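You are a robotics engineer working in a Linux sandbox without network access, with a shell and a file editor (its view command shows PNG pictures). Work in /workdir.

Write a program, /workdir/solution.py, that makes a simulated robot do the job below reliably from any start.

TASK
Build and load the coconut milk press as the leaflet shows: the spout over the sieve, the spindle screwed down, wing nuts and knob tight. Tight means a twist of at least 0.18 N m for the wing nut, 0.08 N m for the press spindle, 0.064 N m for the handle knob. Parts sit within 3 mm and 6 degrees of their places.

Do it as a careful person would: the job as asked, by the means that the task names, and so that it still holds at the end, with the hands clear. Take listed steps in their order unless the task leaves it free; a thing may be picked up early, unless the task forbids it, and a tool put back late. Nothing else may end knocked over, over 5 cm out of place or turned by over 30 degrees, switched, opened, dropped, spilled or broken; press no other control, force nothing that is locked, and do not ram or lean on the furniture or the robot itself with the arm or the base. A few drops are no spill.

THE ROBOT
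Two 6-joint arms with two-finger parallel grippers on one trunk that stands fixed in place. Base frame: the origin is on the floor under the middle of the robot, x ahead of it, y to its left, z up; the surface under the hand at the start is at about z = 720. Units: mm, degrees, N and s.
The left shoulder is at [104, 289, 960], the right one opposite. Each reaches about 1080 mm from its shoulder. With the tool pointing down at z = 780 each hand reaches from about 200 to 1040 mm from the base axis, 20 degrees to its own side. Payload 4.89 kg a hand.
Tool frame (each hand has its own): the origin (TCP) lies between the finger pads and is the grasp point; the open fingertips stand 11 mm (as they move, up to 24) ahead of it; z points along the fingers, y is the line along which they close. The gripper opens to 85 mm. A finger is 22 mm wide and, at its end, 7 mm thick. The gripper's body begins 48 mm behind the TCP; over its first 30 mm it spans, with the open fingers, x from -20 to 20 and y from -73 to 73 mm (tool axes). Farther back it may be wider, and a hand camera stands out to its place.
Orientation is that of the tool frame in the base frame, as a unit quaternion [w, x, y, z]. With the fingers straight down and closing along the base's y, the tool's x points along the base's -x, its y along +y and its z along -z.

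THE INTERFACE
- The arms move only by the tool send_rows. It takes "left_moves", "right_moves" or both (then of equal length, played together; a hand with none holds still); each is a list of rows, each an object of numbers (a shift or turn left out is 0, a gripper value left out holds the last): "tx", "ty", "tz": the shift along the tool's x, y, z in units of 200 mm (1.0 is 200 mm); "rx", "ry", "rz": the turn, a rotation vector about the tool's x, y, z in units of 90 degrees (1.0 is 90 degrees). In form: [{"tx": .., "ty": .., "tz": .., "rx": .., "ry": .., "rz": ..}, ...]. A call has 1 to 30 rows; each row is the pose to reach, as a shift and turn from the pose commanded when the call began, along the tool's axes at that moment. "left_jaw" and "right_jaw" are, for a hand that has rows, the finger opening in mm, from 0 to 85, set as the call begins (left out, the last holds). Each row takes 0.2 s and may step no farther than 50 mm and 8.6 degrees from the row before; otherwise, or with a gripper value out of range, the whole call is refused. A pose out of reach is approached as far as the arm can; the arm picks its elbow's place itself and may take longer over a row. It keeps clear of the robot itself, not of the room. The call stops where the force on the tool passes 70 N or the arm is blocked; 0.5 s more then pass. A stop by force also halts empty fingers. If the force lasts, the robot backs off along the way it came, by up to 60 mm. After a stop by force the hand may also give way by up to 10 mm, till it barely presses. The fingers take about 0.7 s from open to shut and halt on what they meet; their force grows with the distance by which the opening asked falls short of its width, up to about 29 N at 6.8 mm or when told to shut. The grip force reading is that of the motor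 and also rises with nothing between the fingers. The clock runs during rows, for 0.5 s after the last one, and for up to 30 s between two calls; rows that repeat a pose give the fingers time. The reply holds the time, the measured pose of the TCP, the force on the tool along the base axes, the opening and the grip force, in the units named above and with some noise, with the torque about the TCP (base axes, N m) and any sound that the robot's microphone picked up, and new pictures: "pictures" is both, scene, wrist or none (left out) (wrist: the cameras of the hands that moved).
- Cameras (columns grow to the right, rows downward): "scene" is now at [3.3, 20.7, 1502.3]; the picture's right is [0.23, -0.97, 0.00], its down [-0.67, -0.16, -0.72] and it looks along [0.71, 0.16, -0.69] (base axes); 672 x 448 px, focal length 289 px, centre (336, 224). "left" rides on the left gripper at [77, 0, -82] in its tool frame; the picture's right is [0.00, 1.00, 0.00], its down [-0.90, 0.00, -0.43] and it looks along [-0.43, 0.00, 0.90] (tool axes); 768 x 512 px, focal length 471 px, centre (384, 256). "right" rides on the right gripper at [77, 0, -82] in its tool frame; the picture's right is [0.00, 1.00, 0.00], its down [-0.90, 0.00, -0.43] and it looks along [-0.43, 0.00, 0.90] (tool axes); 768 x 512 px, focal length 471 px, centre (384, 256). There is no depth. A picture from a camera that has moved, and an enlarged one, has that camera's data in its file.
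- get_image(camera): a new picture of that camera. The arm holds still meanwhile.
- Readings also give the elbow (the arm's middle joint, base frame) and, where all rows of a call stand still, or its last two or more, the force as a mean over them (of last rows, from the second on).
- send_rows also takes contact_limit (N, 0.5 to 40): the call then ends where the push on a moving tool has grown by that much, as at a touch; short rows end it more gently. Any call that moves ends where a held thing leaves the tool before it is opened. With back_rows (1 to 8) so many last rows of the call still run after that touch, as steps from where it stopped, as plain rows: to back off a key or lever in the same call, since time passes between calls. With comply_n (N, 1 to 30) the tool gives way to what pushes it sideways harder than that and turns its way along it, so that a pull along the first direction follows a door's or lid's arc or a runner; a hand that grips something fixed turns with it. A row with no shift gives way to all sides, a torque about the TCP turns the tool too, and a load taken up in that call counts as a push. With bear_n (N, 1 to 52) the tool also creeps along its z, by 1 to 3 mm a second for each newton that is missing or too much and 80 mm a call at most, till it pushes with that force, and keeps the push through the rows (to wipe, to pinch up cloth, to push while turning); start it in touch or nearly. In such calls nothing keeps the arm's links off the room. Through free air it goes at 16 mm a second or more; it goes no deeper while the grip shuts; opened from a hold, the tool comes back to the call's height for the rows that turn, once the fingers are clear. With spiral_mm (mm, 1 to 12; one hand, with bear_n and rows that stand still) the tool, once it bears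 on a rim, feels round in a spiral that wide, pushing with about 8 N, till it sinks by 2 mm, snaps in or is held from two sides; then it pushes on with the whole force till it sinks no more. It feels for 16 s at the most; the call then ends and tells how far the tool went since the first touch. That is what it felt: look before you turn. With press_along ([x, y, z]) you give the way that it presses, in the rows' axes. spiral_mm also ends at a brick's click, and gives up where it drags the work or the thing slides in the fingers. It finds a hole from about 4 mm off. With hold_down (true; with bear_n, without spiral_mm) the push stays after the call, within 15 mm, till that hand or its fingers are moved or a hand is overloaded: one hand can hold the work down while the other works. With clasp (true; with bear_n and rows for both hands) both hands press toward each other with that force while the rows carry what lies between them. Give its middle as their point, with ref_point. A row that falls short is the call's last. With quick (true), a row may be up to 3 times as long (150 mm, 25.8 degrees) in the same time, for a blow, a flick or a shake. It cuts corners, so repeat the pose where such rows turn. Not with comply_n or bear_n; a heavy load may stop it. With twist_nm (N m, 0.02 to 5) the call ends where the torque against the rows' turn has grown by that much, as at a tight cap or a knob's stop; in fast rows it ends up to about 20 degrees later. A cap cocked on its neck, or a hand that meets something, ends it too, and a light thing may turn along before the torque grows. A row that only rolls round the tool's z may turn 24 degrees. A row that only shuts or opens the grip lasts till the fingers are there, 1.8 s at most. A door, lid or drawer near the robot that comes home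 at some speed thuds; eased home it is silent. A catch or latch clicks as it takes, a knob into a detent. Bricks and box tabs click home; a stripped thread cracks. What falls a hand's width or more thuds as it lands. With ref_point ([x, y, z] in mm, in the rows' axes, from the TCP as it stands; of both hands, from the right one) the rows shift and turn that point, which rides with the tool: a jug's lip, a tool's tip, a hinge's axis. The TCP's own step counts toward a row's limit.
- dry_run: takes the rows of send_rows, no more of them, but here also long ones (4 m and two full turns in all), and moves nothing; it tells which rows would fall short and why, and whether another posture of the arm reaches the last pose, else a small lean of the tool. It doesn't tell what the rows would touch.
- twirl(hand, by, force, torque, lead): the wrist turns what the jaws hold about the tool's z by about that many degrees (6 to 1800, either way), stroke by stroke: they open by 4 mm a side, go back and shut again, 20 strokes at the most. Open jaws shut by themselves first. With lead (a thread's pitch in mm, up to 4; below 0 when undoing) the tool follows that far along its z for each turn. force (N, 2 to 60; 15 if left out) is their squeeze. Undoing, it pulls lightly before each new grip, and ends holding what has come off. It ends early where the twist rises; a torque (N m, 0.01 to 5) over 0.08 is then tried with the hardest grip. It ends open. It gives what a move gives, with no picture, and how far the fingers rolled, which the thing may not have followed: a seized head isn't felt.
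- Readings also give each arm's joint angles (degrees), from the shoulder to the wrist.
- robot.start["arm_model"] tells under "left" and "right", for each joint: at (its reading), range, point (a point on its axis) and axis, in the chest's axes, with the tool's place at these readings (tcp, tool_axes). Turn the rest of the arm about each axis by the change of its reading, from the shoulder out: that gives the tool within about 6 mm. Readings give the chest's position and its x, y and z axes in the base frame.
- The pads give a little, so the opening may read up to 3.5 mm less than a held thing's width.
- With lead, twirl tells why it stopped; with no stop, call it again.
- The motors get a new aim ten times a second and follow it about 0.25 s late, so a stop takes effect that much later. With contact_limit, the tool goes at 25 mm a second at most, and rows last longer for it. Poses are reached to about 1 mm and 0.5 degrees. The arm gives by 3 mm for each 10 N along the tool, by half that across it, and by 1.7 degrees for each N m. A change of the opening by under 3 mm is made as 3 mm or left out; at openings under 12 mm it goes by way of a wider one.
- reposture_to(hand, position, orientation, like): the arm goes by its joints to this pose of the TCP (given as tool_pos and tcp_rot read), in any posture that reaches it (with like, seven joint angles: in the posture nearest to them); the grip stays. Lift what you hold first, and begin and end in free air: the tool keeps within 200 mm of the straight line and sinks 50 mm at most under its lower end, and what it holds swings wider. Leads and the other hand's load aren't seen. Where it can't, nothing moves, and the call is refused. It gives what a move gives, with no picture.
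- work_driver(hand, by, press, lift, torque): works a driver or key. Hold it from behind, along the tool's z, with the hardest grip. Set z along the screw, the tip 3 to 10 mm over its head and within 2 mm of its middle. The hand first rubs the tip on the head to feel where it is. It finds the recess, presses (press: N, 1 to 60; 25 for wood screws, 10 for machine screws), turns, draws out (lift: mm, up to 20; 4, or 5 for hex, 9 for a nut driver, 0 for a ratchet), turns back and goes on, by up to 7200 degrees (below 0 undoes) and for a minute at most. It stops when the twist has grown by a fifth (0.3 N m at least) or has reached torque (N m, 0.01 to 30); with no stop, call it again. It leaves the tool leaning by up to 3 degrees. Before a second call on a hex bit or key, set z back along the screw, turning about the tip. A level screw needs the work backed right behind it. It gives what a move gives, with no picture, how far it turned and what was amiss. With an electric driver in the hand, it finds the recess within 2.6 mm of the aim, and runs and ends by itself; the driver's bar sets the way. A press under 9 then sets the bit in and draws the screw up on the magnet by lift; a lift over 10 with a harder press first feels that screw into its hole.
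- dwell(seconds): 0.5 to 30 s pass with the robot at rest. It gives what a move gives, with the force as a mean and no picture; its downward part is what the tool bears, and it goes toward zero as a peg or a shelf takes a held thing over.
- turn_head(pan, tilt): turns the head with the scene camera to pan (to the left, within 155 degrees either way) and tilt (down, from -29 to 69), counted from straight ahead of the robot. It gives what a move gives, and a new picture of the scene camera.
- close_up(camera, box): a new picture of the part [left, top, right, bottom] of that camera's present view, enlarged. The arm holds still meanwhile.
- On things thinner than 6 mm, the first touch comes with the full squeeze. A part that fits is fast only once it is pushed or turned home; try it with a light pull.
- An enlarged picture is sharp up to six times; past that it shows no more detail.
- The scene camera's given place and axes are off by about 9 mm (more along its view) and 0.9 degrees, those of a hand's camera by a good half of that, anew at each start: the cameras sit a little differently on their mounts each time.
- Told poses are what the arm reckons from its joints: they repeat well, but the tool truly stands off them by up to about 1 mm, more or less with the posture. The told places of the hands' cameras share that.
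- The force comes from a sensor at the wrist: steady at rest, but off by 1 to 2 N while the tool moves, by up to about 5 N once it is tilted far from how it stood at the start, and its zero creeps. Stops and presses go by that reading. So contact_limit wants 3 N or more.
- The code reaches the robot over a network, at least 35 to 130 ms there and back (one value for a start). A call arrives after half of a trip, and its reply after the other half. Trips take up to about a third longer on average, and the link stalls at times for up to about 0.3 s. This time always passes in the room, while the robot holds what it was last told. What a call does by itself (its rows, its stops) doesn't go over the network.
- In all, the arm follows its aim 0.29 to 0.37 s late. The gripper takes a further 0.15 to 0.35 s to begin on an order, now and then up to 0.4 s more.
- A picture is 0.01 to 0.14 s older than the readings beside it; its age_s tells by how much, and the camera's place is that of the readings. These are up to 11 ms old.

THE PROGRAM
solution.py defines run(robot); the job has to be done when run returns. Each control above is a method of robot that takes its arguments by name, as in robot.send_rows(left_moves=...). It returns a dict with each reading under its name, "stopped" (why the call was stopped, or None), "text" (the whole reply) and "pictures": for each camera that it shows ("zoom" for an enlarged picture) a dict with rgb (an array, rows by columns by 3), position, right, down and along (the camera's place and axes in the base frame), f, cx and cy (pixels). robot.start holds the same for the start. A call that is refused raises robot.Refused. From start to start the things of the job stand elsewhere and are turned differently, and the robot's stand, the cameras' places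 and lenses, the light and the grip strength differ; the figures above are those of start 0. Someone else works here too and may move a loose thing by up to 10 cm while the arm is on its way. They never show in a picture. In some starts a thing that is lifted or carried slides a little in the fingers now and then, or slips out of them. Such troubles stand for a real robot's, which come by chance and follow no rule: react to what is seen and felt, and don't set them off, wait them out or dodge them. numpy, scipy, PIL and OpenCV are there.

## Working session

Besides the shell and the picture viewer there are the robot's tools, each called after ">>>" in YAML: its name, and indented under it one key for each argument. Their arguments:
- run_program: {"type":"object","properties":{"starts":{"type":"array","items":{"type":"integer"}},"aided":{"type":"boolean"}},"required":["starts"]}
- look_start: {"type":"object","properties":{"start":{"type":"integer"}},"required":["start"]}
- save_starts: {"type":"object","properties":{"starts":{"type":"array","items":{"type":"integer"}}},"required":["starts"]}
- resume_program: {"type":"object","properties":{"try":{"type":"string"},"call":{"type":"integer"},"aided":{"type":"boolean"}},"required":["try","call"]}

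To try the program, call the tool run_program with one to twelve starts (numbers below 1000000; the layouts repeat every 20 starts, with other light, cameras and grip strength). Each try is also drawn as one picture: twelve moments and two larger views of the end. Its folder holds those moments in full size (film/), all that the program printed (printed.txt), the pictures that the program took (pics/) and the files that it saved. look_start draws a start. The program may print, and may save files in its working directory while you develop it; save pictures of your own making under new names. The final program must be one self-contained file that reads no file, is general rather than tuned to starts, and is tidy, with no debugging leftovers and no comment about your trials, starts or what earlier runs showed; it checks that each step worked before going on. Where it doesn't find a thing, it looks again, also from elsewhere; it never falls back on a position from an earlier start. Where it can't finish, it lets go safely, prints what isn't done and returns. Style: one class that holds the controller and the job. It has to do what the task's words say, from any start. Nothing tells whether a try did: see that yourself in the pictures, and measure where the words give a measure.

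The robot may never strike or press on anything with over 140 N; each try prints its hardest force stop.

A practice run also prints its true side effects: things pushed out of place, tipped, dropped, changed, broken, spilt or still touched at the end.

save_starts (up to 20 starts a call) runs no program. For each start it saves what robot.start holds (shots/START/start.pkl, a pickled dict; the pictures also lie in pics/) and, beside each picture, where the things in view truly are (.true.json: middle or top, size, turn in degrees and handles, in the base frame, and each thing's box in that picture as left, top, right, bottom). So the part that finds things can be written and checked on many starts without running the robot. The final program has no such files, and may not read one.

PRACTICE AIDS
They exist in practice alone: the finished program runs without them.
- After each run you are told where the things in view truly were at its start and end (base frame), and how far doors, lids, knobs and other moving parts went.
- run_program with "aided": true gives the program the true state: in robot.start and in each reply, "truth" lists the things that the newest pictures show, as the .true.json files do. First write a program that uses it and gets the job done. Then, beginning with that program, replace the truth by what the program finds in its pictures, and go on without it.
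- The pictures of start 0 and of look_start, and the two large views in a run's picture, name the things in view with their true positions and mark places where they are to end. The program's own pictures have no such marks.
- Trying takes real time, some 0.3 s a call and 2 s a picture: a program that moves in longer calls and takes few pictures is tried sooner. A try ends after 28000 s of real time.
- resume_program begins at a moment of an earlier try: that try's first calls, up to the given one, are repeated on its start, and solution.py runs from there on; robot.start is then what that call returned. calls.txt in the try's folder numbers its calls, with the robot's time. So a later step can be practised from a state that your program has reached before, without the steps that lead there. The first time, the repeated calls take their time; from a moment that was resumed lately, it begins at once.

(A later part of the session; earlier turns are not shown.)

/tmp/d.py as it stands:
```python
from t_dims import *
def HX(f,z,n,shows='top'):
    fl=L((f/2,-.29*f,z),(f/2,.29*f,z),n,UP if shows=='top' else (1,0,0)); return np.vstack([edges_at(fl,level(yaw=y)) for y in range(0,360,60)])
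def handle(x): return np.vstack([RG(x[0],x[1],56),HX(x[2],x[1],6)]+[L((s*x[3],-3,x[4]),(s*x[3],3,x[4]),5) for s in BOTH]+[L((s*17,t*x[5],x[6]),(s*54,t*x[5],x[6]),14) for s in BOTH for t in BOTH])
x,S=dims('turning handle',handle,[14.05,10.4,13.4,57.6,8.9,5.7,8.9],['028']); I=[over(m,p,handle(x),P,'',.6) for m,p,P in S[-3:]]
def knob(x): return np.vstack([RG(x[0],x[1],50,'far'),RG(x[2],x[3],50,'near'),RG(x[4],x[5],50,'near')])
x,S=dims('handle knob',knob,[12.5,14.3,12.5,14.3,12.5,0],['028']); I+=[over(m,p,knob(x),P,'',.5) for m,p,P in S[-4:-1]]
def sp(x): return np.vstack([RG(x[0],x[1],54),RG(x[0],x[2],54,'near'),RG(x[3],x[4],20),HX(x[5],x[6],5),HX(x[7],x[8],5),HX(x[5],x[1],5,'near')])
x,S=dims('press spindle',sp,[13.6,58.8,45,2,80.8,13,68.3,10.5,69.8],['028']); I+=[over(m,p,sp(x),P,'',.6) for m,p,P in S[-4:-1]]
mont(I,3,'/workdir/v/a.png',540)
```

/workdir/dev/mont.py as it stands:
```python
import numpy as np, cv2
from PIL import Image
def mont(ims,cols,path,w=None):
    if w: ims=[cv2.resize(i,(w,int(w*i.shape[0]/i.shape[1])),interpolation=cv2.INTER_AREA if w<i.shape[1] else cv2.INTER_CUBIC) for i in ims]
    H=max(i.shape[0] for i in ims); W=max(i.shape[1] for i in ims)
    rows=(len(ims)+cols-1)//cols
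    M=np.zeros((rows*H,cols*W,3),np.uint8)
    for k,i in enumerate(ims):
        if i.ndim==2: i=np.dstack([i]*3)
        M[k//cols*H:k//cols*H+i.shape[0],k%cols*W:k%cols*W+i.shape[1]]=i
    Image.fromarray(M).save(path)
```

```bash
cd /workdir; cat dev/src/b.py
```

```text
# --------------------------------------------------------------------------------------------- shapes
# Edges are rows of point, tangent, the side from which they show, and how far beside the point they
# show on a round rod. Solids are upright prisms with a rounded rectangle as their outline: rows of x, y,
# yaw, two half lengths, radius, wall, bottom and top.

def ring(radius, z, x=0.0, y=0.0, shows='top'):
    """A level circle that shows from the top, or only on its near or far side."""
    count = int(np.clip(4 * radius, 20, 90))
    angles = (np.arange(count) + 0.5) * 2 * np.pi / count
    outward = np.c_[np.cos(angles), np.sin(angles), np.zeros(count)]
    facing = {'top': 0 * outward + UP, 'near': outward, 'far': -outward}[shows]
    return np.c_[outward * radius + (x, y, z), np.cross(UP, outward), facing, np.zeros(count)]


def line(start, end, facing=UP, beside=0.0, gap=1.3):
    start, end = np.array(start, float), np.array(end, float)
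    count = int(np.clip(norm(end - start) / gap, 5, 35))
    shares = (np.arange(count)[:, None] + 0.5) / count
    return np.c_[start + shares * (end - start), np.tile(np.r_[unit(end - start), facing, beside], (count, 1))]


def rod(start, end, radius):
    return np.vstack([line(start, end, beside=side * radius) for side in BOTH])


def rectangle(a, b, z, corner=0.0):
    return np.vstack([line((corner - a, s * b, z), (a - corner, s * b, z)) for s in BOTH]
                     + [line((s * a, corner - b, z), (s * a, b - corner, z)) for s in BOTH])


def hexagon(across_flats, z, shows='top'):
    flat = line((across_flats / 2, -0.29 * across_flats, z), (across_flats / 2, 0.29 * across_flats, z),
                UP if shows == 'top' else (1, 0, 0))
    return np.vstack([edges_at(flat, level(yaw=yaw)) for yaw in range(0, 360, 60)])


def edges_at(edges, pose):
    turn = pose[:3, :3].T
    return np.c_[carry(pose, edges[:, :3]), edges[:, 3:6] @ turn, edges[:, 6:9] @ turn, edges[:, 9]]


def outline(edges, eye):
    """The edges with those of rods set where the eye sees them."""
    side, radius = np.cross(edges[:, 3:6], eye - edges[:, :3]), edges[:, 9:]
    points = edges[:, :3] + radius * side / np.sqrt(((side ** 2).sum(1, keepdims=True) - radius ** 2).clip(1))
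    return np.c_[points, edges[:, 3:9], 0 * radius]


def solid(radius, top, a=0.0, b=0.0, x=0.0, y=0.0, wall=1e4, bottom=0.0):
    return np.array([[x, y, 0.0, a, b, radius, wall, bottom, top]])


def solids_at(solids, pose):
    moved = solids.copy()
    moved[:, :2] = carry(pose, solids[:, :3] * (1, 1, 0))[:, :2]
    moved[:, 2] += yaw_of(pose)
    moved[:, 7:] += pose[2, 3]
    return moved


def outside(points, solids):
    """How far each point lies outside the outline of each solid, seen from above."""
    x, y, yaw, a, b, radius = solids.T[:6]
    local = (points[..., :1] - x + 1j * (points[..., 1:2] - y)) * np.exp(-1j * np.radians(yaw))
    dx, dy = abs(local.real) - a, abs(local.imag) - b
    return np.hypot(dx.clip(0), dy.clip(0)) + np.maximum(dx, dy).clip(None, 0) - radius


def needed_rise(points, solids, beside, above):
    """How far the points have to rise to pass beside or above all solids by these margins."""
    points = points[points[:, 2] < solids[:, 8].max() + above]
    distance = outside(points, solids)
    close = np.maximum(distance, -solids[:, 6] - distance) < beside
    return np.max(solids[:, 8] + above - points[:, 2:], where=close, initial=0.0)


def in_sight(edges, solids, eye):
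    """The edges that no solid hides from the eye."""
    shown = np.ones(len(edges), bool)
    points = edges[:, :3]
    for one in solids:
        wall, bottom, top = one[6:]
        heights = np.linspace(np.maximum(points[:, 2], bottom), top, 12)
        rays = points + (eye - points) * ((heights - points[:, 2]) / (eye[2] - points[:, 2]))[..., None]
        distance = outside(rays, one[None])[..., 0]
        shown &= (points[:, 2] > top - 3) | (distance.min(0) > -1) | (distance.max(0) < 1 - wall)
    return edges[shown]


def tip_reach(opening):
    """How far the fingertips stand ahead of the TCP."""
    return np.interp(opening, (0, 12, 25, 40, 56, 70, 85), (24.2, 24.5, 23.9, 22.7, 20.0, 16.6, 11.0))


def block(*bounds):
    return lattice(*(np.linspace(low, high, int((high - low) / 8) + 2) for low, high in bounds))


def finger_points(opening, side):
    tip, pad = tip_reach(opening), opening / 2
    return np.vstack([block((-11, 11), (pad, pad + 7), (tip - 9, tip)),
                      block((-11, 11), (pad, pad + 14), (tip - 39, tip - 9)),
                      block((-20, 20), (pad + 8, 63 + opening / 8.5), (-90, -15))]) * (1, side, 1)


def hand_points(opening):
    """Points all over the gripper and its camera, in the tool's frame."""
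    return np.vstack([finger_points(opening, side) for side in BOTH]
                     + [block((-20, 20), (-45, 45), (-56, -48)), block((-54, 98), (-16, 16), (-98, -83)),
                        block((-38, 38), (-38, 38), (-110, -102)), block((-38, 38), (-38, 38), (-165, -160))])


def grip(width, tips, squeeze=0.0, yaws=range(0, 360, 15), spots=((0, 0),)):
    """A way to hold a part: the height of the fingertips over its foot, the headings that the hand may
    have, and where it may stand, across and along its closing line, from the part's axis."""
    opening = min(width + 10, 85)
    return Record(width=width, tips=tips, squeeze=squeeze, open=opening,
                  stances=[level(yaw=yaw) @ level(*spot) for spot in spots for yaw in yaws],
                  points=np.vstack([hand_points(opening)] + [finger_points(width, side) for side in BOTH]))


def holding(way, lean):
    """The tool's pose over a stance of a grip, leaning about its closing line. On a round body the pads
    bear near their lower corners, so that they keep a good length of it."""
    corner = np.clip(lean / 4, -7, 7) if way.width > 12 else 0.0
    height = way.tips + (11 - abs(corner)) * abs(sine(lean)) + 4 * sine(90 - lean)
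    return frame((0, 0, height), (0, 180 - lean, 0)) @ level(-corner, 0, 4 - tip_reach(way.width))


def shape(rings, solids, tint, probe, lines=(), period=0, **more):
    """A kind of thing. Its rings are round about its axis; its tint shows on the probe, a circle given as
    radius and height; it looks the same after a turn by period, which is 0 for a round thing."""
    edges, solids = np.vstack([*rings, *lines]), np.vstack(solids)
    hull = np.vstack([edges[:, :3], edges[:, :3] * (1, 1, 0)])
    return Record(**{**dict(rings=np.vstack(rings), edges=edges, solids=solids, hull=hull, tint=tint,
                            probe=ring(*probe)[:, :3], period=period, height=solids[:, 8].max(),
                            core=solids[0, 4] + solids[0, 5],
                            support=0.45, roughness=0.3, mark=None, count=1, entry=0.0, fall=0.0, play=0.0,
                            high_grip=None, push=None, thread=None), **more})


def kind(things, part):
    return [thing for thing in things if thing.part is part]


def thread(pitch, twist, snug, opening):
    """A thread of six turns. The running down ends at the twist snug, the tightening at twist (N m).
    With this opening the fingers swing back clear of the part."""
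    return Record(pitch=pitch, turns=6, twist=twist, snug=snug, open=opening)


# Tints: bounds of log(red / green), log(blue / green) and brightness.
TEAL = ((-2.0, -0.13), (-0.22, 0.25), (20, 256))
WHITE = ((-0.25, 0.15), (-0.25, 0.2), (70, 256))
STEEL = ((-0.4, 0.15), (-0.25, 0.3), (35, 256))
ORANGE = ((0.1, 1.2), (-2.0, -0.08), (60, 256))
BLUE = ((-1.8, -0.1), (0.1, 1.2), (40, 256))
BROWN = ((0.03, 0.8), (-1.0, 0.08), (15, 256))
RED = ((0.12, 2.5), (-0.4, 0.3), (20, 256))
BRASS = ((-0.1, 0.7), (-2.5, 0.03), (25, 256))
BLACK = ((-0.35, 0.25), (-0.25, 0.35), (0, 80))

POSTS = (-88.0, 88.0)
STAND = shape(
    rings=[ring(58.2, 61.6), ring(54.7, 61.6)],
    lines=[ring(27.8, 16.8, y=-96), ring(24.2, 16.8, y=-96), rectangle(115, 60, 55.7)]
    + [line((-112, -139.3, 12.6), (112, -139.3, 12.6))] + [line((s * 115, -137, 12.6), (s * 115, -66, 12.6)) for s in BOTH]
    + [ring(radius, z, x=x) for x in POSTS for radius, z in ((7.1, 164.9), (3.0, 194.9))],
    solids=[solid(0, 58, 115, 60), solid(0, 14, 115, 40, y=-100), solid(58, 62, wall=3),
            solid(27.5, 17, y=-96, wall=3)]
    + [solid(radius, top, x=x) for x in POSTS for radius, top in ((7, 165), (4, 195))],
    tint=BROWN, probe=(40, 58), period=360, support=0.5)
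TRAY = Record(edges=rectangle(137.3, 149.8, 9.5, corner=25), solids=solid(12, 12, 125.5, 138, wall=5))
HOLDER = solid(16, 22)

# entry: how far a part slides into its place; fall: how far over its place it may be let go, where the
# fingers can't follow it in; play: how far it may be set off the middle of what takes it; high_grip: a
# way to shift it where the proper grip is blocked; push: where shut fingers press to drag it.
BEAKER = shape(
    rings=[ring(27.6, 36), ring(24.15, 36), ring(22.2, 0, shows='near')], solids=[solid(27.6, 36, wall=3.4)],
    tint=WHITE, probe=(25.9, 36), hand='left', entry=3, play=1,
    grip=grip(54, 18, squeeze=49), high_grip=grip(6, 22, spots=((0, 25.5),)))
SIEVE = shape(
    rings=[ring(29.1, 21), ring(19.35, 21), ring(29.1, 14.2, shows='near')], solids=[solid(29, 21, wall=9.7)],
    tint=ORANGE, probe=(24, 21), hand='left', entry=14, fall=4,
    grip=grip(57.6, 12.5, squeeze=52))
SPOUT = rod((0, -56, 12), (0, -85, 11.2), 5)
PAN = shape(
    rings=[ring(52.1, 26.1), ring(48.8, 26.1)], mark=SPOUT,
    lines=[SPOUT, SPOUT] + [edges_at(rectangle(3.7, 3, 14), level(yaw=yaw) @ level(45)) for yaw in range(45, 360, 90)],
    solids=[solid(52.1, 26, wall=3.3), solid(5, 17, b=15, y=-68, bottom=6)],
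    tint=STEEL, probe=(50.5, 26), period=360, support=0.4, hand='left', entry=4, play=1,
    grip=grip(4, 9, yaws=[s * yaw for s in BOTH for yaw in (22, 68, 90, 112, 158)], spots=((0, 50.5), (0, -50.5))))
DISH = shape(
    rings=[ring(40.6, 18.8), ring(38.4, 18.8), ring(40.3, 0, shows='near')], solids=[solid(40.6, 19, wall=2.2)],
    tint=BLUE, probe=(39.5, 19), hand='left', entry=22, fall=18,
    grip=grip(80.8, 12.5, squeeze=74), high_grip=grip(3.8, 9, spots=((0, 38.8),)), push=grip(0, 5))
CYLINDER = shape(
    rings=[ring(36.2, 66), ring(33, 66), ring(36.2, 0, shows='near')], solids=[solid(36.2, 66, wall=3.2)],
    tint=STEEL, probe=(34.6, 66), hand='left', entry=17, play=1,
    grip=grip(72, 44, squeeze=65), high_grip=grip(5, 50, spots=((0, 33.7),)))
BUNDLE = shape(
    rings=[ring(27.65, 25.1, shows='far'), ring(27.8, 4.8, shows='near'), ring(6.3, 36.5)],
    solids=[solid(28, 36)], tint=WHITE, probe=(14, 33), support=0.3, roughness=0.9,
    hand='left', entry=66, fall=62, play=2.5, grip=grip(55.6, 16, squeeze=52), push=grip(0, 36))
PLUNGER = shape(
    rings=[ring(32.2, 7.4), ring(10.7, 39.3), ring(31.8, 0, shows='near')], solids=[solid(32, 8), solid(11, 40)],
    tint=BROWN, probe=(24, 7.5), hand='right', entry=30, fall=10,
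    grip=grip(22, 28, squeeze=15), push=grip(0, 40))
BEAM = shape(
    rings=[ring(6.55, 15.4)], lines=[rectangle(104.9, 14.9, 15.3)] + [ring(4.7, 15.3, x=x) for x in POSTS],
    solids=[solid(0, 16, 105, 15)], tint=RED, probe=(11, 16), period=180, hand='right', entry=30,
    grip=grip(30, 2.5, yaws=(0, 180), spots=((0, 0), (-50, 0), (50, 0))), high_grip=grip(30, 10, yaws=(0, 180)))
NUT = shape(
    rings=[ring(8.55, 9.65), ring(4.3, 9.65)],
    lines=[line((s * x0, t * 1.9, z0), (s * x1, t * 1.9, z1)) for s in BOTH for t in BOTH
           for x0, z0, x1, z1 in ((6.5, 11, 10.5, 19), (11.5, 19.6, 17, 19.6))],
    solids=[solid(8.5, 10), solid(2, 21, a=17, bottom=4)], tint=STEEL, probe=(6.4, 10), period=180, count=2,
    hand='right', entry=6.5, thread=thread(1.25, twist=0.3, snug=0.1, opening=48),
    grip=grip(16.7, 2, yaws=(0, 180)), high_grip=grip(4, 11.5, yaws=(0, 180)))
SPINDLE = shape(
    rings=[ring(13.6, 58.8), ring(13.6, 45, shows='near'), ring(2, 80.8)],
    lines=[hexagon(13, 68.2), hexagon(10.5, 69.8), hexagon(13, 58.8, shows='near')],
    solids=[solid(13.6, 59, bottom=45), solid(7.4, 70), solid(3, 81)], tint=BRASS, probe=(10.8, 59), period=60,
    support=0.35, hand='right', grip=grip(26.8, 46), entry=27.5, thread=thread(1.75, twist=0.15, snug=0.08, opening=37))
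HANDLE = shape(
    rings=[ring(14, 10.8)],
    lines=[hexagon(13.6, 10.8)] + [line((s * 57.8, -3, 9), (s * 57.8, 3, 9)) for s in BOTH]
    + [line((s * 17, t * 5.9, 7.8), (s * 54, t * 5.9, 7.8), gap=2.6) for s in BOTH for t in BOTH],
    solids=[solid(14, 11), solid(6, 10, a=52)], tint=RED, probe=(11, 11), period=180, hand='right', entry=22,
    grip=grip(28.2, 2, yaws=(0, 180)), high_grip=grip(11.4, 4.5, yaws=(0, 180), spots=((-30, 0), (30, 0), (-46, 0), (46, 0))))
KNOB = shape(
    rings=[ring(12.6, 13.75), ring(12.9, 1.1, shows='near')], solids=[solid(13, 18)], tint=BLACK, probe=(9, 16),
    support=0.35, hand='right', entry=5, thread=thread(1.0, twist=0.1, snug=0.08, opening=36),
    grip=grip(25.4, 2), high_grip=grip(25.4, 9))

# The leaflet's steps: the part, its place in the stand's frame, and the step that it is centred on.
STEPS = [Record(name=name, part=part, place=level(*place), base=base) for name, part, place, base in (
    ('catch beaker', BEAKER, (0, -96, 14), None),
    ('milk sieve', SIEVE, (0, -96, 36), 'catch beaker'),
    ('drip pan', PAN, (0, 0, 58), None),
    ('strainer dish', DISH, (0, 0, 62), 'drip pan'),
    ('press cylinder', CYLINDER, (0, 0, 67), 'strainer dish'),
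    ('coconut bundle', BUNDLE, (0, 0, 67), 'press cylinder'),
    ('plunger', PLUNGER, (0, 0, 103), 'press cylinder'),
    ('cross beam', BEAM, (0, 0, 165), None),
    ('first wing nut', NUT, (POSTS[0], 0, 181), None),
    ('second wing nut', NUT, (POSTS[1], 0, 181), None),
    ('press spindle', SPINDLE, (0, 0, 143.3), 'cross beam'),
    ('turning handle', HANDLE, (0, 0, 202.8), 'press spindle'),
    ('handle knob', KNOB, (0, 0, 214), 'press spindle'))]
```

```bash
cd /workdir; cat dev/src/c.py dev/src/d.py
```

```text
# --------------------------------------------------------------------------------------------- vision

def camera_of(shot, mount=np.eye(4)):
    """The camera of a picture; mount is the correction of its told pose."""
    told = np.eye(4)
    told[:3] = np.c_[shot['right'], shot['down'], shot['along'], shot['position']]
    told = frame(told[:3, 3], turn_of(told))
    return Record(told=told, pose=told @ mount, f=shot['f'], centre=shot['cx'] + 1j * shot['cy'],
                  free=np.ones(shot['rgb'].shape[:2], np.uint8))


def develop(shot, mount=np.eye(4)):
    """A picture with its camera and the places and directions of the edges in it."""
    picture = camera_of(shot, mount)
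    picture.rgb = cv2.GaussianBlur(shot['rgb'].astype(np.float32), (0, 0), 1.0)
    tensor = ((cv2.Sobel(picture.rgb, -1, 1, 0) + 1j * cv2.Sobel(picture.rgb, -1, 0, 1)) ** 2).sum(2)
    strength, normal = np.sqrt(abs(tensor)).astype(np.float32), np.exp(0.5j * np.angle(tensor))
    rows, columns = np.indices(strength.shape)
    pixel = columns + 1j * rows
    ahead, behind = (cv2.remap(strength, at.real.astype(np.float32), at.imag.astype(np.float32), cv2.INTER_LINEAR)
                     for at in (pixel + normal, pixel - normal))
    grain = max(np.median(strength), 1.0)
    crest = (strength > ahead) & (strength > behind) & (strength > 2.5 * grain)
    strength, ahead, behind, picture.normals = strength[crest], ahead[crest], behind[crest], normal[crest]
    summit = (ahead - behind) / (2 * (2 * strength - ahead - behind))
    picture.spots = pixel[crest] + (0.5 + 0.5j) + picture.normals * summit
    picture.weights = strength ** 2 / (strength ** 2 + (4 * grain) ** 2)
    picture.tree = cKDTree(np.c_[picture.spots.real, picture.spots.imag])
    picture.field = np.zeros((*crest.shape, 1), np.complex64)
    picture.field[crest, 0] = picture.weights * picture.normals ** 2
    return picture


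def project(picture, points, pose=None):
    pose = picture.pose if pose is None else pose
    seen = (points - pose[:3, 3]) @ pose[:3, :3]
    return picture.centre + picture.f * (seen[..., 0] + 1j * seen[..., 1]) / np.maximum(seen[..., 2], 10.0)


def pixels_per_mm(picture, point):
    return picture.f / max((point - picture.pose[:3, 3]) @ picture.pose[:3, 2], 50.0)


def sample(image, pixels):
    """The values of an image at these points, and whether each point lies within it."""
    rows, columns = image.shape[:2]
    inside = (abs(pixels.real - columns / 2) < columns / 2 - 3) & (abs(pixels.imag - rows / 2) < rows / 2 - 3)
    pixels = np.where(inside, pixels, 0)
    return image[pixels.imag.astype(int), pixels.real.astype(int)], inside


def blank_out(picture, points):
    """Marks the part of a picture that a body with these points covers."""
    pixels = project(picture, points)
    cv2.fillConvexPoly(picture.free, cv2.convexHull(np.c_[pixels.real, pixels.imag].astype(np.int32)), 0)


def has_tint(colours, tint):
    red, green, blue = np.moveaxis(np.log(colours + 5), -1, 0)
    values = red - green, blue - green, colours.max(-1)
    return np.all([(low < value) & (value < high) for value, (low, high) in zip(values, tint)], axis=0)


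def trace(picture, edges, shifts=np.zeros(3)):
    """Where the edges lie in a picture, their normals there, which of them show, and which face the camera."""
    points = edges[:, :3] + shifts[..., None, :]
    pixels = project(picture, points)
    normals = 1j * (project(picture, points + 0.1 * edges[:, 3:6]) - pixels)
    free, inside = sample(picture.free, pixels)
    facing = ((picture.pose[:3, 3] - points) * edges[:, 6:9]).sum(-1) > 0
    return pixels, normals / np.maximum(abs(normals), 1e-9), facing & inside & (free > 0), facing


def agreement(picture, edges, pose, turns, shifts, step):
    """How well the picture's edges agree with the model, to within step, for each turn and each shift."""
    blur = max(0.6 * step * pixels_per_mm(picture, pose[:3, 3]), 1.0)
    field = cv2.GaussianBlur(picture.field.view(np.float32), (0, 0), blur).view(np.complex64)[..., 0] * 2.5 * blur
    edges, scores = edges[::1 + len(edges) // 120], []
    for turn in turns:
        turned = outline(edges_at(edges, pose @ frame(turn=turn)), picture.pose[:3, 3])
        for some in np.array_split(shifts @ pose[:3, :3].T, 1 + len(shifts) // 4000):
            pixels, normals, shown, facing = trace(picture, turned, some)
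            along = (sample(field, pixels)[0] * normals.conj() ** 2).real.clip(-0.3, 1)
            scores.append(np.where(shown, along, 0.2 * facing).sum(-1) / (facing.sum(-1) + 1))
    return np.concatenate(scores).reshape(len(turns), -1)


def search(picture, edges, pose, shift, turn, step=None):
    """Yields likely poses within these shifts along, and turns about, the axes of the given one."""
    lever = np.radians(np.percentile(norm(edges[:, :2], axis=1), 90))
    ranges = np.r_[shift, np.multiply(turn, lever)]
    step = step or max(np.max(shift) / 8, 1.5)
    shifts, turns = (lattice(*(ticks(half, step) for half in three)) for three in (ranges[:3], ranges[3:]))
    scores = agreement(picture, edges, pose, turns / lever, shifts, step)
    while scores.max() > -1:
        best_turn, best_shift = np.unravel_index(scores.argmax(), scores.shape)
        found, finer = pose @ frame(shifts[best_shift], turns[best_turn] / lever), np.minimum(ranges, step)
        if step * pixels_per_mm(picture, found[:3, 3]) > 4:
            found = next(search(picture, edges, found, finer[:3], finer[3:] / lever, step / 2))
        yield found
        scores[np.ix_(norm(turns - turns[best_turn], axis=1) < 4.5 * step,
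                      norm(shifts - shifts[best_shift], axis=1) < 2.5 * step)] = -1


def home_in(picture, edges, pose, shift, turn):
    return next(search(picture, edges, pose, shift, turn))


def match(picture, edges, pose, reach):
    """Pairs each point of the model with a like edge of the picture within reach (in pixels)."""
    edges = outline(edges, (inv(pose) @ picture.pose)[:3, 3])
    pixels, normals, shown, facing = trace(picture, edges_at(edges, pose))
    distance, near = picture.tree.query(np.c_[pixels.real, pixels.imag], k=12)
    crosswise = normals.conj()[:, None]
    across = ((picture.spots[near] - pixels[:, None]) * crosswise).real
    alike = (abs((picture.normals[near] * crosswise).real) > 0.9) & (distance < reach + 1) & shown[:, None]
    merit = alike * picture.weights[near] * (1 - (across / reach) ** 2).clip(0)
    paired = merit.any(1)
    best = near[np.arange(len(near)), merit.argmax(1)][paired]
    return Record(picture=picture, points=edges[paired, :3], normals=normals[paired], spots=picture.spots[best],
                  weights=picture.weights[best], support=merit.max(1).sum() / max(shown.sum(), facing.sum() / 2 + 1))


def misfit(pairs, pose, camera=None):
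    pixels = project(pairs.picture, carry(pose, pairs.points), camera)
    return pairs.weights * ((pixels - pairs.spots) * pairs.normals.conj()).real


def solve(residuals, values):
    return least_squares(residuals, values, loss='soft_l1', f_scale=0.4, max_nfev=15).x


def fit(picture, edges, guess, spread, roughness=0.3):
    """The pose near the guess that fits best, and the share of the edges that the picture bears out.
    spread tells how far each of the three shifts and three turns may be off; 0 holds it."""
    spread, values = np.array(spread, float), np.zeros(6)
    fine = max(1.3, roughness * pixels_per_mm(picture, guess[:3, 3]))

    def moved(by):
        return guess @ frame(by[:3] * spread[:3], by[3:] * spread[3:])

    for reach in (fine + 3, fine + 1.5, fine + 0.5, fine):
        pairs = match(picture, edges, moved(values), reach)
        values = solve(lambda by: np.r_[misfit(pairs, moved(by)), by], values)
    return moved(values), match(picture, edges, moved(values), fine).support


def best_of(fits):
    return max(fits, key=lambda one: one[1])


def measure(picture, part, expected, shift, turn, axes=None):
    """The pose of a part and its support. The part is taken to be at the expected height and tilt unless
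    a pose within the ranges fits clearly better; these hold along the given axes, else along its own."""
    axes = expected if axes is None else axes
    inner, twist = inv(axes) @ expected, 3 if part.period else 0

    def fitted(guess, free):
        return fit(picture, part.edges, guess, (2, 2, 2 * free, free, free, twist), part.roughness)

    guesses = itertools.islice(search(picture, edges_at(part.edges, inner), axes, shift, turn), 4)
    pose, support = best_of(fitted(guess @ inner, 1) for guess in guesses)
    off = inv(expected) @ pose
    flat = expected @ level(off[0, 3], off[1, 3], 0, yaw_of(off))
    sight = inv(flat) @ picture.pose[:, 3]
    flat = flat @ level(*(-off[2, 3] * sight[:2] / (sight[2] - part.height)))
    nearby = home_in(picture, part.edges, expected, (3, 3, 0), (0, 0, 2 * twist))
    plain, bonus = [fitted(guess, 0) for guess in (expected, nearby, flat)], (0.14, 0.12, 0.08)
    return max(zip(plain + [(pose, support)], bonus + (0,)), key=lambda one: one[0][1] + one[1])[0]


def detect(picture, part, middle, radius, floor_at, doubt=0.0):
    """The things of a kind that stand within radius of middle, the surest first. doubt tells how far the
    camera's place may be off."""
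    step = max(norm(part.rings[0, :2]) / 10, 2.5)
    shifts = lattice(ticks(radius, step), ticks(radius, step), [0])
    shifts = shifts[sample(picture.free, project(picture, carry(middle, shifts) + part.probe[0, 2] * UP))[1]]
    scores = agreement(picture, part.rings[::1 + len(part.rings) // 45], middle, [(0, 0, 0)], shifts, step)[0]
    found = []
    for _ in range(30):
        best = scores.argmax()
        if scores[best] < 0.25 or len(found) >= part.count + 3:
            break
        scores[norm(shifts - shifts[best], axis=1) < 12] = 0
        pose = home_in(picture, part.rings, middle @ frame(shifts[best]), (step, step, 0), (0, 0, 0))
        colours, inside = sample(picture.rgb, project(picture, carry(pose, part.probe)))
        if inside.any() and has_tint(np.median(colours[inside], axis=0), part.tint):
            pose[2, 3] = floor_at(pose)
            if doubt:
                pose = home_in(picture, part.rings, pose, (doubt / 2, doubt / 2, doubt), (0, 0, 0))
            guesses = itertools.islice(search(picture, part.edges, pose, (3, 3, 0), (0, 0, part.period / 2)), 5)
            spread = (2, 2, doubt / 4, doubt / 40, doubt / 40, 3 if part.period else 0)
            fits = (fit(picture, part.edges, guess, spread) for guess in guesses)
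            marked = (one for one in fits if part.mark is None or match(picture, part.mark, one[0], 1.5).support > 0.3)
            found += itertools.islice(marked, 1)
    return [Record(part=part, pose=pose, margin=support - part.support)
            for pose, support in sorted(found, key=lambda one: -one[1]) if support >= part.support]


def calibrate(pictures, edges, poses):
    """From pictures of one thing and its pose in each: its true pose and the camera's mount."""
    first, values = level(*poses[0][:2, 3], TABLE, yaw_of(poses[0])), np.zeros(9)
    leeway = np.array([10, 10, 10, 1.2, 1.2, 1.2])

    def unpack(by):
        return first @ level(by[0], by[1], 0, by[2]), frame(by[3:6], by[6:])

    def residuals(by):
        thing, mount = unpack(by)
        return np.concatenate([misfit(one, thing, one.picture.told @ mount) for one in pairs] + [by[3:] / leeway])

    for reach in (2, 2, 3, 2, 1.5, 1.3):
        pairs = [match(picture, edges, pose, reach) for picture, pose in zip(pictures, poses)]
        values = solve(residuals, solve(residuals, values))
        pose, mount = unpack(values)
        poses = [pose] * len(pictures)
        for picture in pictures:
            picture.pose = picture.told @ mount
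    return pose, mount, min(one.support for one in pairs)


# ------------------------------------------------------------------------------------------ kinematics

ROLL_LIMIT = 166.0
GIVE = 0.3    # mm that the hand and its fingers give sideways for each newton
LEANS = (0, -6, 6, -12, 12, -18, 18, -24, 24, -30, 30, -36, 36, -42)


def describe_arm(name, start):
    """The measures of an arm and the state that is kept for it."""
    model = start['arm_model'][name]
    points, axes = np.array(model['point']), np.array(model['axis'])
    span = sum(norm(np.cross(points[b] - points[a], axes[1])) for a, b in ((1, 3), (3, 4)))
    return Record(name=name, base=points[0] + start['chest position'], span=span,
                  side=(points[5] - points[0]) @ axes[1], link=abs((points[6] - points[5]) @ axes[5]),
                  hand=abs((model['tcp'] - points[5]) @ axes[6]), camera=camera_of(start['pictures'][name]),
                  home=frame((560, 560 * SIDES[name], 1080), (0, 180, 0)), mount=np.eye(4), doubt=20.0,
                  held=None, parked=False)


def wrist(arm, position, axis):
    """For a tool at this position and along this axis: the direction of the last link, and by how much
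    the arm could still stretch."""
    centre = position - arm.hand * axis - arm.base
    bearing = np.arctan2(centre[1], centre[0]) - np.arcsin(arm.side / np.hypot(*centre[:2]))
    hinge = np.array([-np.sin(bearing), np.cos(bearing), 0])
    link = unit(np.cross(axis, hinge))
    return link, arm.span - norm(np.cross(centre - arm.link * link, hinge))


def posture(arm, pose):
    """The angle of the last joint at a tool pose, and by how much the arm could still stretch."""
    link, slack = wrist(arm, pose[:3, 3], pose[:3, 2])
    return np.degrees(np.arctan2(link @ pose[:3, 1], -link @ pose[:3, 0])), slack


def tool_pose(arm, position, axis, roll):
    link, _ = wrist(arm, position, axis)
    pose = frame(position)
    pose[:3, :3] = np.c_[-link, np.cross(link, axis), axis]
    return pose @ level(yaw=roll)


def path(arm, start, goal, step):
    """Poses along the straight line to the goal, near enough for rows, with the last joint in its range."""
    rolls = posture(arm, start)[0], posture(arm, goal)[0]
    count = int(norm(goal[:3, 3] - start[:3, 3]) / step) + 1
    while True:
        shares = np.linspace(0, 1, count + 1)
        mixed = start + shares[:, None, None] * (goal - start)
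        poses = [tool_pose(arm, pose[:3, 3], unit(pose[:3, 2]), roll)
                 for pose, roll in zip(mixed, np.interp(shares, (0, 1), rolls))]
        turn = max(norm(turn_of(inv(one) @ other)) for one, other in zip(poses, poses[1:]))
        if turn < 8.3:
            return poses[1:]
        count = max(count + 1, int(count * turn / 8.3))


def outward_of(arm, pose):
    return unit((pose[:3, 3] - arm.base) * (1, 1, 0))


def viewpoint(arm, target, distance, roll, aside=0.0):
    """The least leaning tool pose from which the target shows above the fingers in the camera's picture."""
    seen_at = arm.eye[:3, 3] + distance * unit(arm.eye[:3, :3] @ (aside, -0.15, 1))
    for lean in range(0, 45, 3):
        axis = outward_of(arm, target) * sine(lean) - UP * sine(90 - lean)
        pose = tool_pose(arm, target[:3, 3] - distance * axis, axis, roll)
        pose[:3, 3] = target[:3, 3] - pose[:3, :3] @ seen_at
        if posture(arm, pose)[1] > 25:
            break
    return pose


def strain(arm, pose, way, solids, fall=0.0):
    """How awkward a tool pose is for a grip; endless where it is blocked or can't be reached from above."""
    roll, slack = posture(arm, pose)
    if abs(roll) > ROLL_LIMIT or min(slack, posture(arm, raised(pose, max(975 - pose[2, 3], 45)))[1]) < 4:
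        return np.inf
    points = carry(pose, way.points)
    rise = needed_rise(points, solids, 2.5, 1.5)
    if rise > fall:
        return np.inf
    return abs(roll) / 20 + sum(6 for margin in (6, 12) if needed_rise(points, solids, margin, 1.5) > rise + 2)


def plan_carry(arm, part, way, pose, places, solids):
    """The easiest way to take a part from its pose to one of the places: the tool's pose in the part's
    frame and the index of the place. None if there is no way."""
    known = {}

    def strain_at(tool, fall):
        key = (tool.round(2) + 0.0).tobytes()
        if key not in known:
            known[key] = strain(arm, tool, way, solids, fall)
        return known[key]

    least, best = np.inf, None
    for lean, stance in itertools.product(LEANS, way.stances):
        hold = stance @ holding(way, lean)
        cost = max(-lean, 1.7 * lean) + (0 if part is PAN else apart(stance, np.eye(4)) / 5)
        cost += strain_at(pose @ hold, 0.0) if cost < least else 0
        for index, place in enumerate(places):
            if cost >= least:
                break
            total = cost + strain_at(place @ hold, part.fall)
            if total < least:
                least, best = total, (hold, index)
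    return best


def stance(plan, heading, height):
    """The tool's pose in a plan for turning."""
    return plan.axis @ level(z=height + 0.3, yaw=heading) @ plan.hold


def plan_turning(arms, part, place, solids):
    """The arm that turns a threaded part best, the frame whose z it turns about, the tool's pose in that
    frame, and the first and last heading of a stroke. An arm that is short of reach slants that axis a
    little, or leans the tool and makes shorter strokes. None if there is no way."""
    way = part.grip
    for (slant, lean), arm in itertools.product(((0, 0), (3, 0), (0, 18), (6, 0), (0, 26), (9, 0), (0, 34)), arms):
        pivot = level(z=way.tips + 4)
        axis = (level(*place[:3, 3]) @ raised(pivot, 26 * sine(slant))
                @ frame(turn=slant * np.cross(outward_of(arm, place), UP)) @ inv(pivot))
        hold = holding(way, lean)
        yaws = posture(arm, axis @ holding(way, 0))[0] + np.arange(160, -161, -5)
        free = [strain(arm, axis @ level(yaw=yaw) @ hold, way, solids) < np.inf for yaw in yaws]
        runs = [[yaw for yaw, _ in run] for good, run in itertools.groupby(zip(yaws, free), lambda one: one[1]) if good]
        run = max(runs, key=len, default=[0])
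        if run[0] - run[-1] >= (185 if part is NUT else 100):
            return Record(arm=arm, axis=axis, hold=hold, first=run[0], last=run[-1], upright=lean == 0)
    return None
```

```bash
cd /workdir; cat dev/wrap.py; cat lg.sh; cat dev/off.py; cat dev/om.py; ls dev runs | head -120
```

```text
# ======== development logging ========
import time as _time, os as _os, traceback as _tb, pickle as _pk
_LOG = open('log.txt', 'w')
_S = Record(n=0, t=0.0, truth={}, depth=0, B=None)
_NM = {'catch beaker': BEAKER, 'milk sieve': SIEVE, 'drip pan': PAN, 'strainer dish': DISH, 'press cylinder': CYLINDER, 'coconut bundle': BUNDLE, 'wooden plunger': PLUNGER, 'cross beam': BEAM, 'turning handle': HANDLE, 'wing nut': NUT, 'press spindle': SPINDLE, 'handle knob': KNOB, 'press stand': STAND}
def _name(part):
    return next((n for n, p in _NM.items() if p.rings is part.rings), '?')
def _log(*a):
    _LOG.write('%4d %6.1f ' % (_S.n, _S.t) + ' ' * _S.depth + ' '.join(str(x) for x in a) + '\n'); _LOG.flush()
def _p(P):
    return 'None' if P is None else '(%.1f %.1f %.1f y%.1f t%.1f)' % (*P[:3, 3], yaw_of(P), tilt_of(P))
def _v(v, n=1):
    return '[' + ' '.join('%.*f' % (n, x) for x in v) + ']'
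class _Spy:
    def __init__(self, robot):
        self.r, self.start = robot, robot.start
    def __getattr__(self, name):
        def call(**k):
            try:
                r = getattr(self.r, name)(**k)
            except self.r.Refused as e:
                _log('REFUSED', name, e); raise
            _S.n += 1; _S.t = r.get('t', _S.t)
            if r.get('truth'):
                _S.truth = r['truth']
            if name == 'send_rows':
                h = 'left' if 'left_moves' in k else 'right'
                o = {a: b for a, b in k.items() if 'moves' not in a}
                snd = [l for l in r['text'].split('\n') if 'sound' in l.lower() or 'hear' in l.lower()]
                _log('>', h[0], len(k[h + '_moves']), o or '', _v(r[h + '_tool_pos']), 'j7=%.0f' % r[h + '_joint angles'][-1], 'w=%.1f' % r[h + '_gripper_width'], 'F' + _v(r[h + '_contact_force']), 'T' + _v(r[h + '_wrist_torque'], 2), ('STOP ' + str(r['stopped'])[11:75]) if r['stopped'] else '', *snd)
            else:
                _log('>', name, k.get('camera', ''))
            return r
        return call if name != 'Refused' else self.r.Refused
def _overlay(picture, edges, pose, tag):
    im = np.ascontiguousarray(picture.rgb[..., ::-1].astype(np.uint8))
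    px, _, sh, _ = trace(picture, outline(edges_at(edges, pose), picture.pose[:3, 3]))
    for q in px[sh]:
        cv2.circle(im, (int((q.real - .5) * 16), int((q.imag - .5) * 16)), 20, (0, 255, 0), -1, cv2.LINE_AA, 4)
    _os.makedirs('ov', exist_ok=True)
    cv2.imwrite('ov/%04d_%s.jpg' % (_S.n, tag), im, [cv2.IMWRITE_JPEG_QUALITY, 80])
def _true(part, pose):
    c = [t for t in _S.truth if t['name'] == _name(part)]
    if not c or pose is None:
        return ''
    t = min(c, key=lambda t: norm(np.array(t['centre'][:2]) - pose[:2, 3]))
    P = level(*t['centre'][:2], t['foot_top_z'][0], t['yaw']) @ level(0, {'drip pan': 17, 'press stand': 40}.get(t['name'], 0))
    return 'TRUE ' + _p(P) + ' tilt %s' % t.get('tilt')
_fit0, _measure0 = fit, measure
def fit(*a):
    r = _fit0(*a); _S.last = r; _S.edges = a[1]
    return r
def measure(picture, part, expected, *a, **k):
    r = _measure0(picture, part, expected, *a, **k)
    _log('measure', _name(part), 'exp', _p(expected), 'got', _p(r[0]), 'sup %.2f' % r[1], _true(part, expected))
    _overlay(picture, part.edges, r[0], _name(part).split()[-1])
    with open('measures.pkl', 'ab') as f:
        _pk.dump(dict(n=_S.n, mount=inv(picture.told) @ picture.pose, told=picture.told, free=cv2.imencode('.png', picture.free)[1], name=_name(part), edges=part.edges, expected=expected, a=a, k=k, got=r, truth=[t for t in _S.truth if t['name'] == _name(part)], tool=picture.tool), f)
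    return r
_detect0 = detect
def detect(picture, part, middle, radius, floor_at, doubt=0.0):
    r = _detect0(picture, part, middle, radius, floor_at, doubt)
    with open('detects.pkl', 'ab') as f:
        _pk.dump(dict(n=_S.n, mount=inv(picture.told) @ picture.pose, told=picture.told, free=cv2.imencode('.png', picture.free)[1], name=_name(part), middle=middle, radius=radius, got=[t.pose for t in r], margins=[t.margin for t in r], truth=[t for t in _S.truth if t['name'] == _name(part)], tool=picture.tool, trays=dict(_S.B.trays), stand=_S.B.stand), f)
    return r
def _wrap(name):
    f0 = getattr(PressBuilder, name)
    def f(self, *a, **k):
        _S.B = self
        c0 = _time.process_time()
        _log(name.upper(), *[x.name for x in a if hasattr(x, 'name')], *[_name(x.part) for x in a if hasattr(x, 'part') and not hasattr(x, 'name')])
        _S.depth += 1
        try:
            r = f0(self, *a, **k)
        except RuntimeError as e:
            _log('!!', name, e); raise
        finally:
            _S.depth -= 1
        if name in ('follow_stand', 'calibrate_camera'):
            _log('stand', r, _p(self.stand), 'sup %.2f' % _S.last[1], _true(STAND, self.stand))
        if name == 'follow_stand':
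            _overlay(a[0], _S.edges, self.stand, 'stand')
        if name == 'calibrate_camera':
            _log('mount', _v(a[0].mount[:3, 3], 2), _v(turn_of(a[0].mount), 2))
        if name == 'survey':
            _log('loose', *['%s %s' % (_name(t.part).split()[-1], _p(t.pose)) for t in self.loose if t.part.hand == a[0].name], 'tray', _p(self.trays[a[0].name]))
        if name == 'measure_held' and a[0].held:
            _log('held', _v(a[0].held.pose[:3, 3]), _v(turn_of(a[0].held.pose)))
        return r
    setattr(PressBuilder, name, f)
for _n in _WRAPPED if '_WRAPPED' in globals() else ('find_trays find_stand follow_stand calibrate_camera survey inspect measure_held pick_up set_down fetch put_in feel_in screw_down check do clear_hands park set_upright nudge take_off reseat drag_stand').split():
    if hasattr(PressBuilder, _n):
        _wrap(_n)
_run0 = run
def run(robot):
    try:
        _run0(_Spy(robot))
    except Exception:
        _log(_tb.format_exc()); raise
    finally:
        _log('END cpu %.0f' % _time.process_time())
# lg.sh RUN FROM TO [width]  (call numbers)
awk -v a=$2 -v b=$3 '$1>=a && $1<=b' $(ls -d /workdir/runs/$1* | tail -1)/log.txt | grep -v '> get_image\|> close_up\|FOLLOW_STAND\|MEASURE_HELD\|INSPECT\|!! do\|!! fetch' | sed -e "s/{'\(left\|right\)_jaw': \([0-9.]*\)}/jaw\2/; s/{'contact_limit': \([0-9.]*\)}/cl\1/; s/(\(left\|right\) hand): the force on the tool changed by.*/touch/; s/ t0.0)/)/g; s/ tilt 0$//; s/  */ /g" | cut -c1-${4:-170}
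import time,pickle,sys,glob,json
exec(''.join(open(f'/workdir/dev/src/{k}.py').read() for k in 'abcde'))
from mont import mont
NM={'catch beaker':BEAKER,'milk sieve':SIEVE,'drip pan':PAN,'strainer dish':DISH,'press cylinder':CYLINDER,'coconut bundle':BUNDLE,'wooden plunger':PLUNGER,'cross beam':BEAM,'turning handle':HANDLE,'wing nut':NUT,'press spindle':SPINDLE,'handle knob':KNOB,'press stand':STAND}
def loadpic(f):
    j=dict(json.load(open(f[:-4]+'.json'))); j['rgb']=cv2.imread(f)[...,::-1].copy(); return j
def records(pat):
    for run in sorted(glob.glob(f'/workdir/runs/{pat}*')):
        try: f=open(run+'/measures.pkl','rb')
        except OSError: continue
        while True:
            try: m=pickle.load(f)
            except EOFError: break
            m['run']=run; m['id']=run.split('/')[-1].replace('_start','/')+':%d'%m['n']
            if m['edges'].shape[1]==9: m['edges']=np.c_[m['edges'],np.zeros(len(m['edges']))]
            m['true']=None
            if m['truth']:
                t=min(m['truth'],key=lambda t:norm(np.array(t['centre'][:2])-m['expected'][:2,3]))
                m['true']=level(*t['centre'][:2],t['foot_top_z'][0],t['yaw'])@level(0,17 if t['name']=='drip pan' else 0); m['tilt']=t.get('tilt',0)
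            m.setdefault('kind','held' if len(m['a'])>2 else 'stand' if m['a'][0][2]==8 else 'hover')
            yield m
_IDX={}
def picfile(run,n):
    if run not in _IDX:
        ns=[int(l.split()[0]) for l in open(run+'/log.txt') if any('> '+k in l for k in ('get_image','close_up','turn_head'))]
        fs=sorted((f for f in glob.glob(run+'/pics/*.png') if '/000_' not in f),key=lambda f:int(f.split('/')[-1].split('_')[0]))
        _IDX[run]=dict(zip(ns,fs))
        if len(ns)!=len(fs): print('count',run,len(ns),len(fs))
    return _IDX[run][n]
def shot_of(m): return loadpic(picfile(m['run'],m['n']))
def picture_of(m):
    sh=shot_of(m); sh['position']=m['told'][:3,3] if 'told' in m else sh['position']; p=develop(sh,m['mount']); p.free=cv2.imdecode(m['free'],0); p.tool=m['tool']; return p
def over(m,p,edges,pose,txt='',gamma=1):
    im=(255*(shot_of(m)['rgb']/255.)**gamma).astype(np.uint8)
    px,_,sh,_=trace(p,outline(edges_at(edges,pose),p.pose[:3,3]))
    for q in px[sh]: cv2.circle(im,(int((q.real-.5)*16),int((q.imag-.5)*16)),20,(0,255,0),-1,cv2.LINE_AA,4)
    im=im[::-1,::-1].copy(); cv2.putText(im,m['id']+' '+txt,(5,28),0,1,(255,255,0),2); return im
def detects(pat):
    for run in sorted(glob.glob(f'/workdir/runs/{pat}*')):
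        try: f=open(run+'/detects.pkl','rb')
        except OSError: continue
        while True:
            try: m=pickle.load(f)
            except EOFError: break
            m['run']=run; m['id']=run.split('/')[-1].replace('_start','/')+':%d'%m['n']
            m['trues']=[level(*t['centre'][:2],t['foot_top_z'][0],t['yaw'])@level(0,{'drip pan':17,'press stand':40}.get(t['name'],0)) for t in m['truth']]
            yield m
import sys,glob,cv2
from mont import mont
run=sorted(glob.glob(f'/workdir/runs/{sys.argv[1]}*'))[-1]
cols=int(sys.argv[2]); w=int(sys.argv[3]); ims=[]
fs=sorted(glob.glob(run+'/ov/*.jpg'))
for a in sys.argv[4:]:
    for f in fs:
        b=f.split('/')[-1][:-4]
        if (a.isdigit() and int(b[:4])==int(a)) or (not a.isdigit() and a in b):
            im=cv2.imread(f)[::-1,::-1,::-1].copy(); cv2.putText(im,b,(5,28),0,1,(255,255,0),2); ims.append(im)
mont(ims,cols,'/workdir/v/a.png',w=w)
dev:
ba1.pkl
ba1.py
ba2.py
ba3.pkl
ba3.py
base.py
cal.pkl
data.py
ed.py
geo.py
h.py
h2.py
kin.py
lay.py
m3.py
mont.py
off.py
old
om.py
p1.py
p2.py
p3.py
pm.py
reach.py
src
t_cal.py
t_col.py
t_cons.py
t_d1.py
t_det.py
t_dev.py
t_dims.py
t_map.py
t_meas.py
t_pan.py
t_plan.py
t_prof.py
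t_sd.py
t_spout.py
t_teal.py
t_tool.py
t_top.py
t_tray.py
t_view.py
vis.py
wrap.py

runs:
002_start1
003_start0
004_start0
005_start0
006_start0
007_start12
008_start12
009_start7
010_start0
011_start7
012_start7
013_start7
014_start7
015_start7
016_start7
017_start7
018_start7
019_start7
020_start7
021_start20
021_start21
021_start22
021_start23
021_start24
021_start25
021_start26
021_start27
021_start28
021_start32
021_start35
021_start38
022_start20
023_start21
023_start22
023_start24
023_start25
023_start27
023_start28
023_start32
023_start35
023_start37
023_start38
024_start23
025_start23
026_start21
026_start23
026_start33
027_start21
027_start23
027_start33
028_start21
028_start23
028_start33
029_start23
030_start40
030_start47
030_start48
030_start49
030_start52
030_start58
031_start62
031_start64
031_start65
031_start66
031_start72
031_start78
032_start66
032_start72
033_start70
033_start71
033_start72
```

```bash
cd /workdir; sed -n 268,290p dev/src/e.py; cat dev/ed.py; cat runs/034_start82/printed.txt; grep -n '!!' runs/034_start82/log.txt | head -30; nproc; free -g
```

```text
        raise RuntimeError(f'the {arm.name} camera does not agree with the arm')

    def survey(self, arm, middle, roll=0):
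        """Looks at the table round a spot, renews the places of the tray and of this hand's parts, and gives
        those that show. Of two things that seem to be in one place, the surer one counts."""
        self.view(arm, middle, 410, roll, jaw=85)
        picture, tray = self.look(arm), self.trays[arm.name]
        if apart(middle, tray) < 50:
            self.trays[arm.name] = self.measure_tray(picture, tray)
        wanted = [step.part for step in STEPS if step.part.hand == arm.name and step.name not in self.built]
        seen, found = [], []
        for part in {id(part): part for part in wanted}.values():
            seen += detect(picture, part, level(*middle[:2, 3], TABLE + 2), 290, self.floor_at)
        for thing in sorted(seen, key=lambda thing: -thing.margin):
            missing = len(kind(found, thing.part)) < sum(part is thing.part for part in wanted)
            false = any(apart(thing.pose, other.pose) < 5 for other in kind(self.refuted, thing.part))
            taken = any(apart(thing.pose, other.pose) < thing.part.core + other.part.core - 4 for other in found)
            if missing and not false and not taken and thing.pose[0, 3] < self.back_of_work() + 20:
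                found.append(thing)
        self.loose = found + [thing for thing in self.loose if not kind(found, thing.part)]
        for spindle in kind(found, SPINDLE):
            self.holder = spindle.pose
        return found
def sub(f,a,b):
    f='/workdir/dev/'+(f if '.' in f else f'src/{f}.py')
    s=open(f).read(); assert s.count(a)==1,(f,s.count(a),a); open(f,'w').write(s.replace(a,b))
catch beaker: it slipped out of the fingers
catch beaker: it is not where it was seen
catch beaker: it is not to be seen
catch beaker: it is not where it was seen
catch beaker: it is not to be seen
catch beaker: it is not where it was seen
Not done: catch beaker, milk sieve, drip pan, strainer dish, press cylinder, coconut bundle, plunger, cross beam, first wing nut, second wing nut, press spindle, turning handle, handle knob
64:  39   80.5   !! put_in it slipped out of the fingers
65:  39   80.5  !! do it slipped out of the fingers
78:  44   90.5    !! pick_up it is not where it was seen
79:  44   90.5   !! fetch it is not where it was seen
80:  44   90.5  !! do it is not where it was seen
113:  59  139.0   !! fetch it is not to be seen
114:  59  139.0  !! do it is not to be seen
126:  63  150.9    !! pick_up it is not where it was seen
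127:  63  150.9   !! fetch it is not where it was seen
128:  63  150.9  !! do it is not where it was seen
161:  78  199.6   !! fetch it is not to be seen
162:  78  199.6  !! do it is not to be seen
174:  82  210.6    !! pick_up it is not where it was seen
175:  82  210.6   !! fetch it is not where it was seen
176:  82  210.6  !! do it is not where it was seen
2
               total        used        free      shared  buff/cache   available
Mem:               3           0           3           0           0           3
Swap:              0           0           0
```

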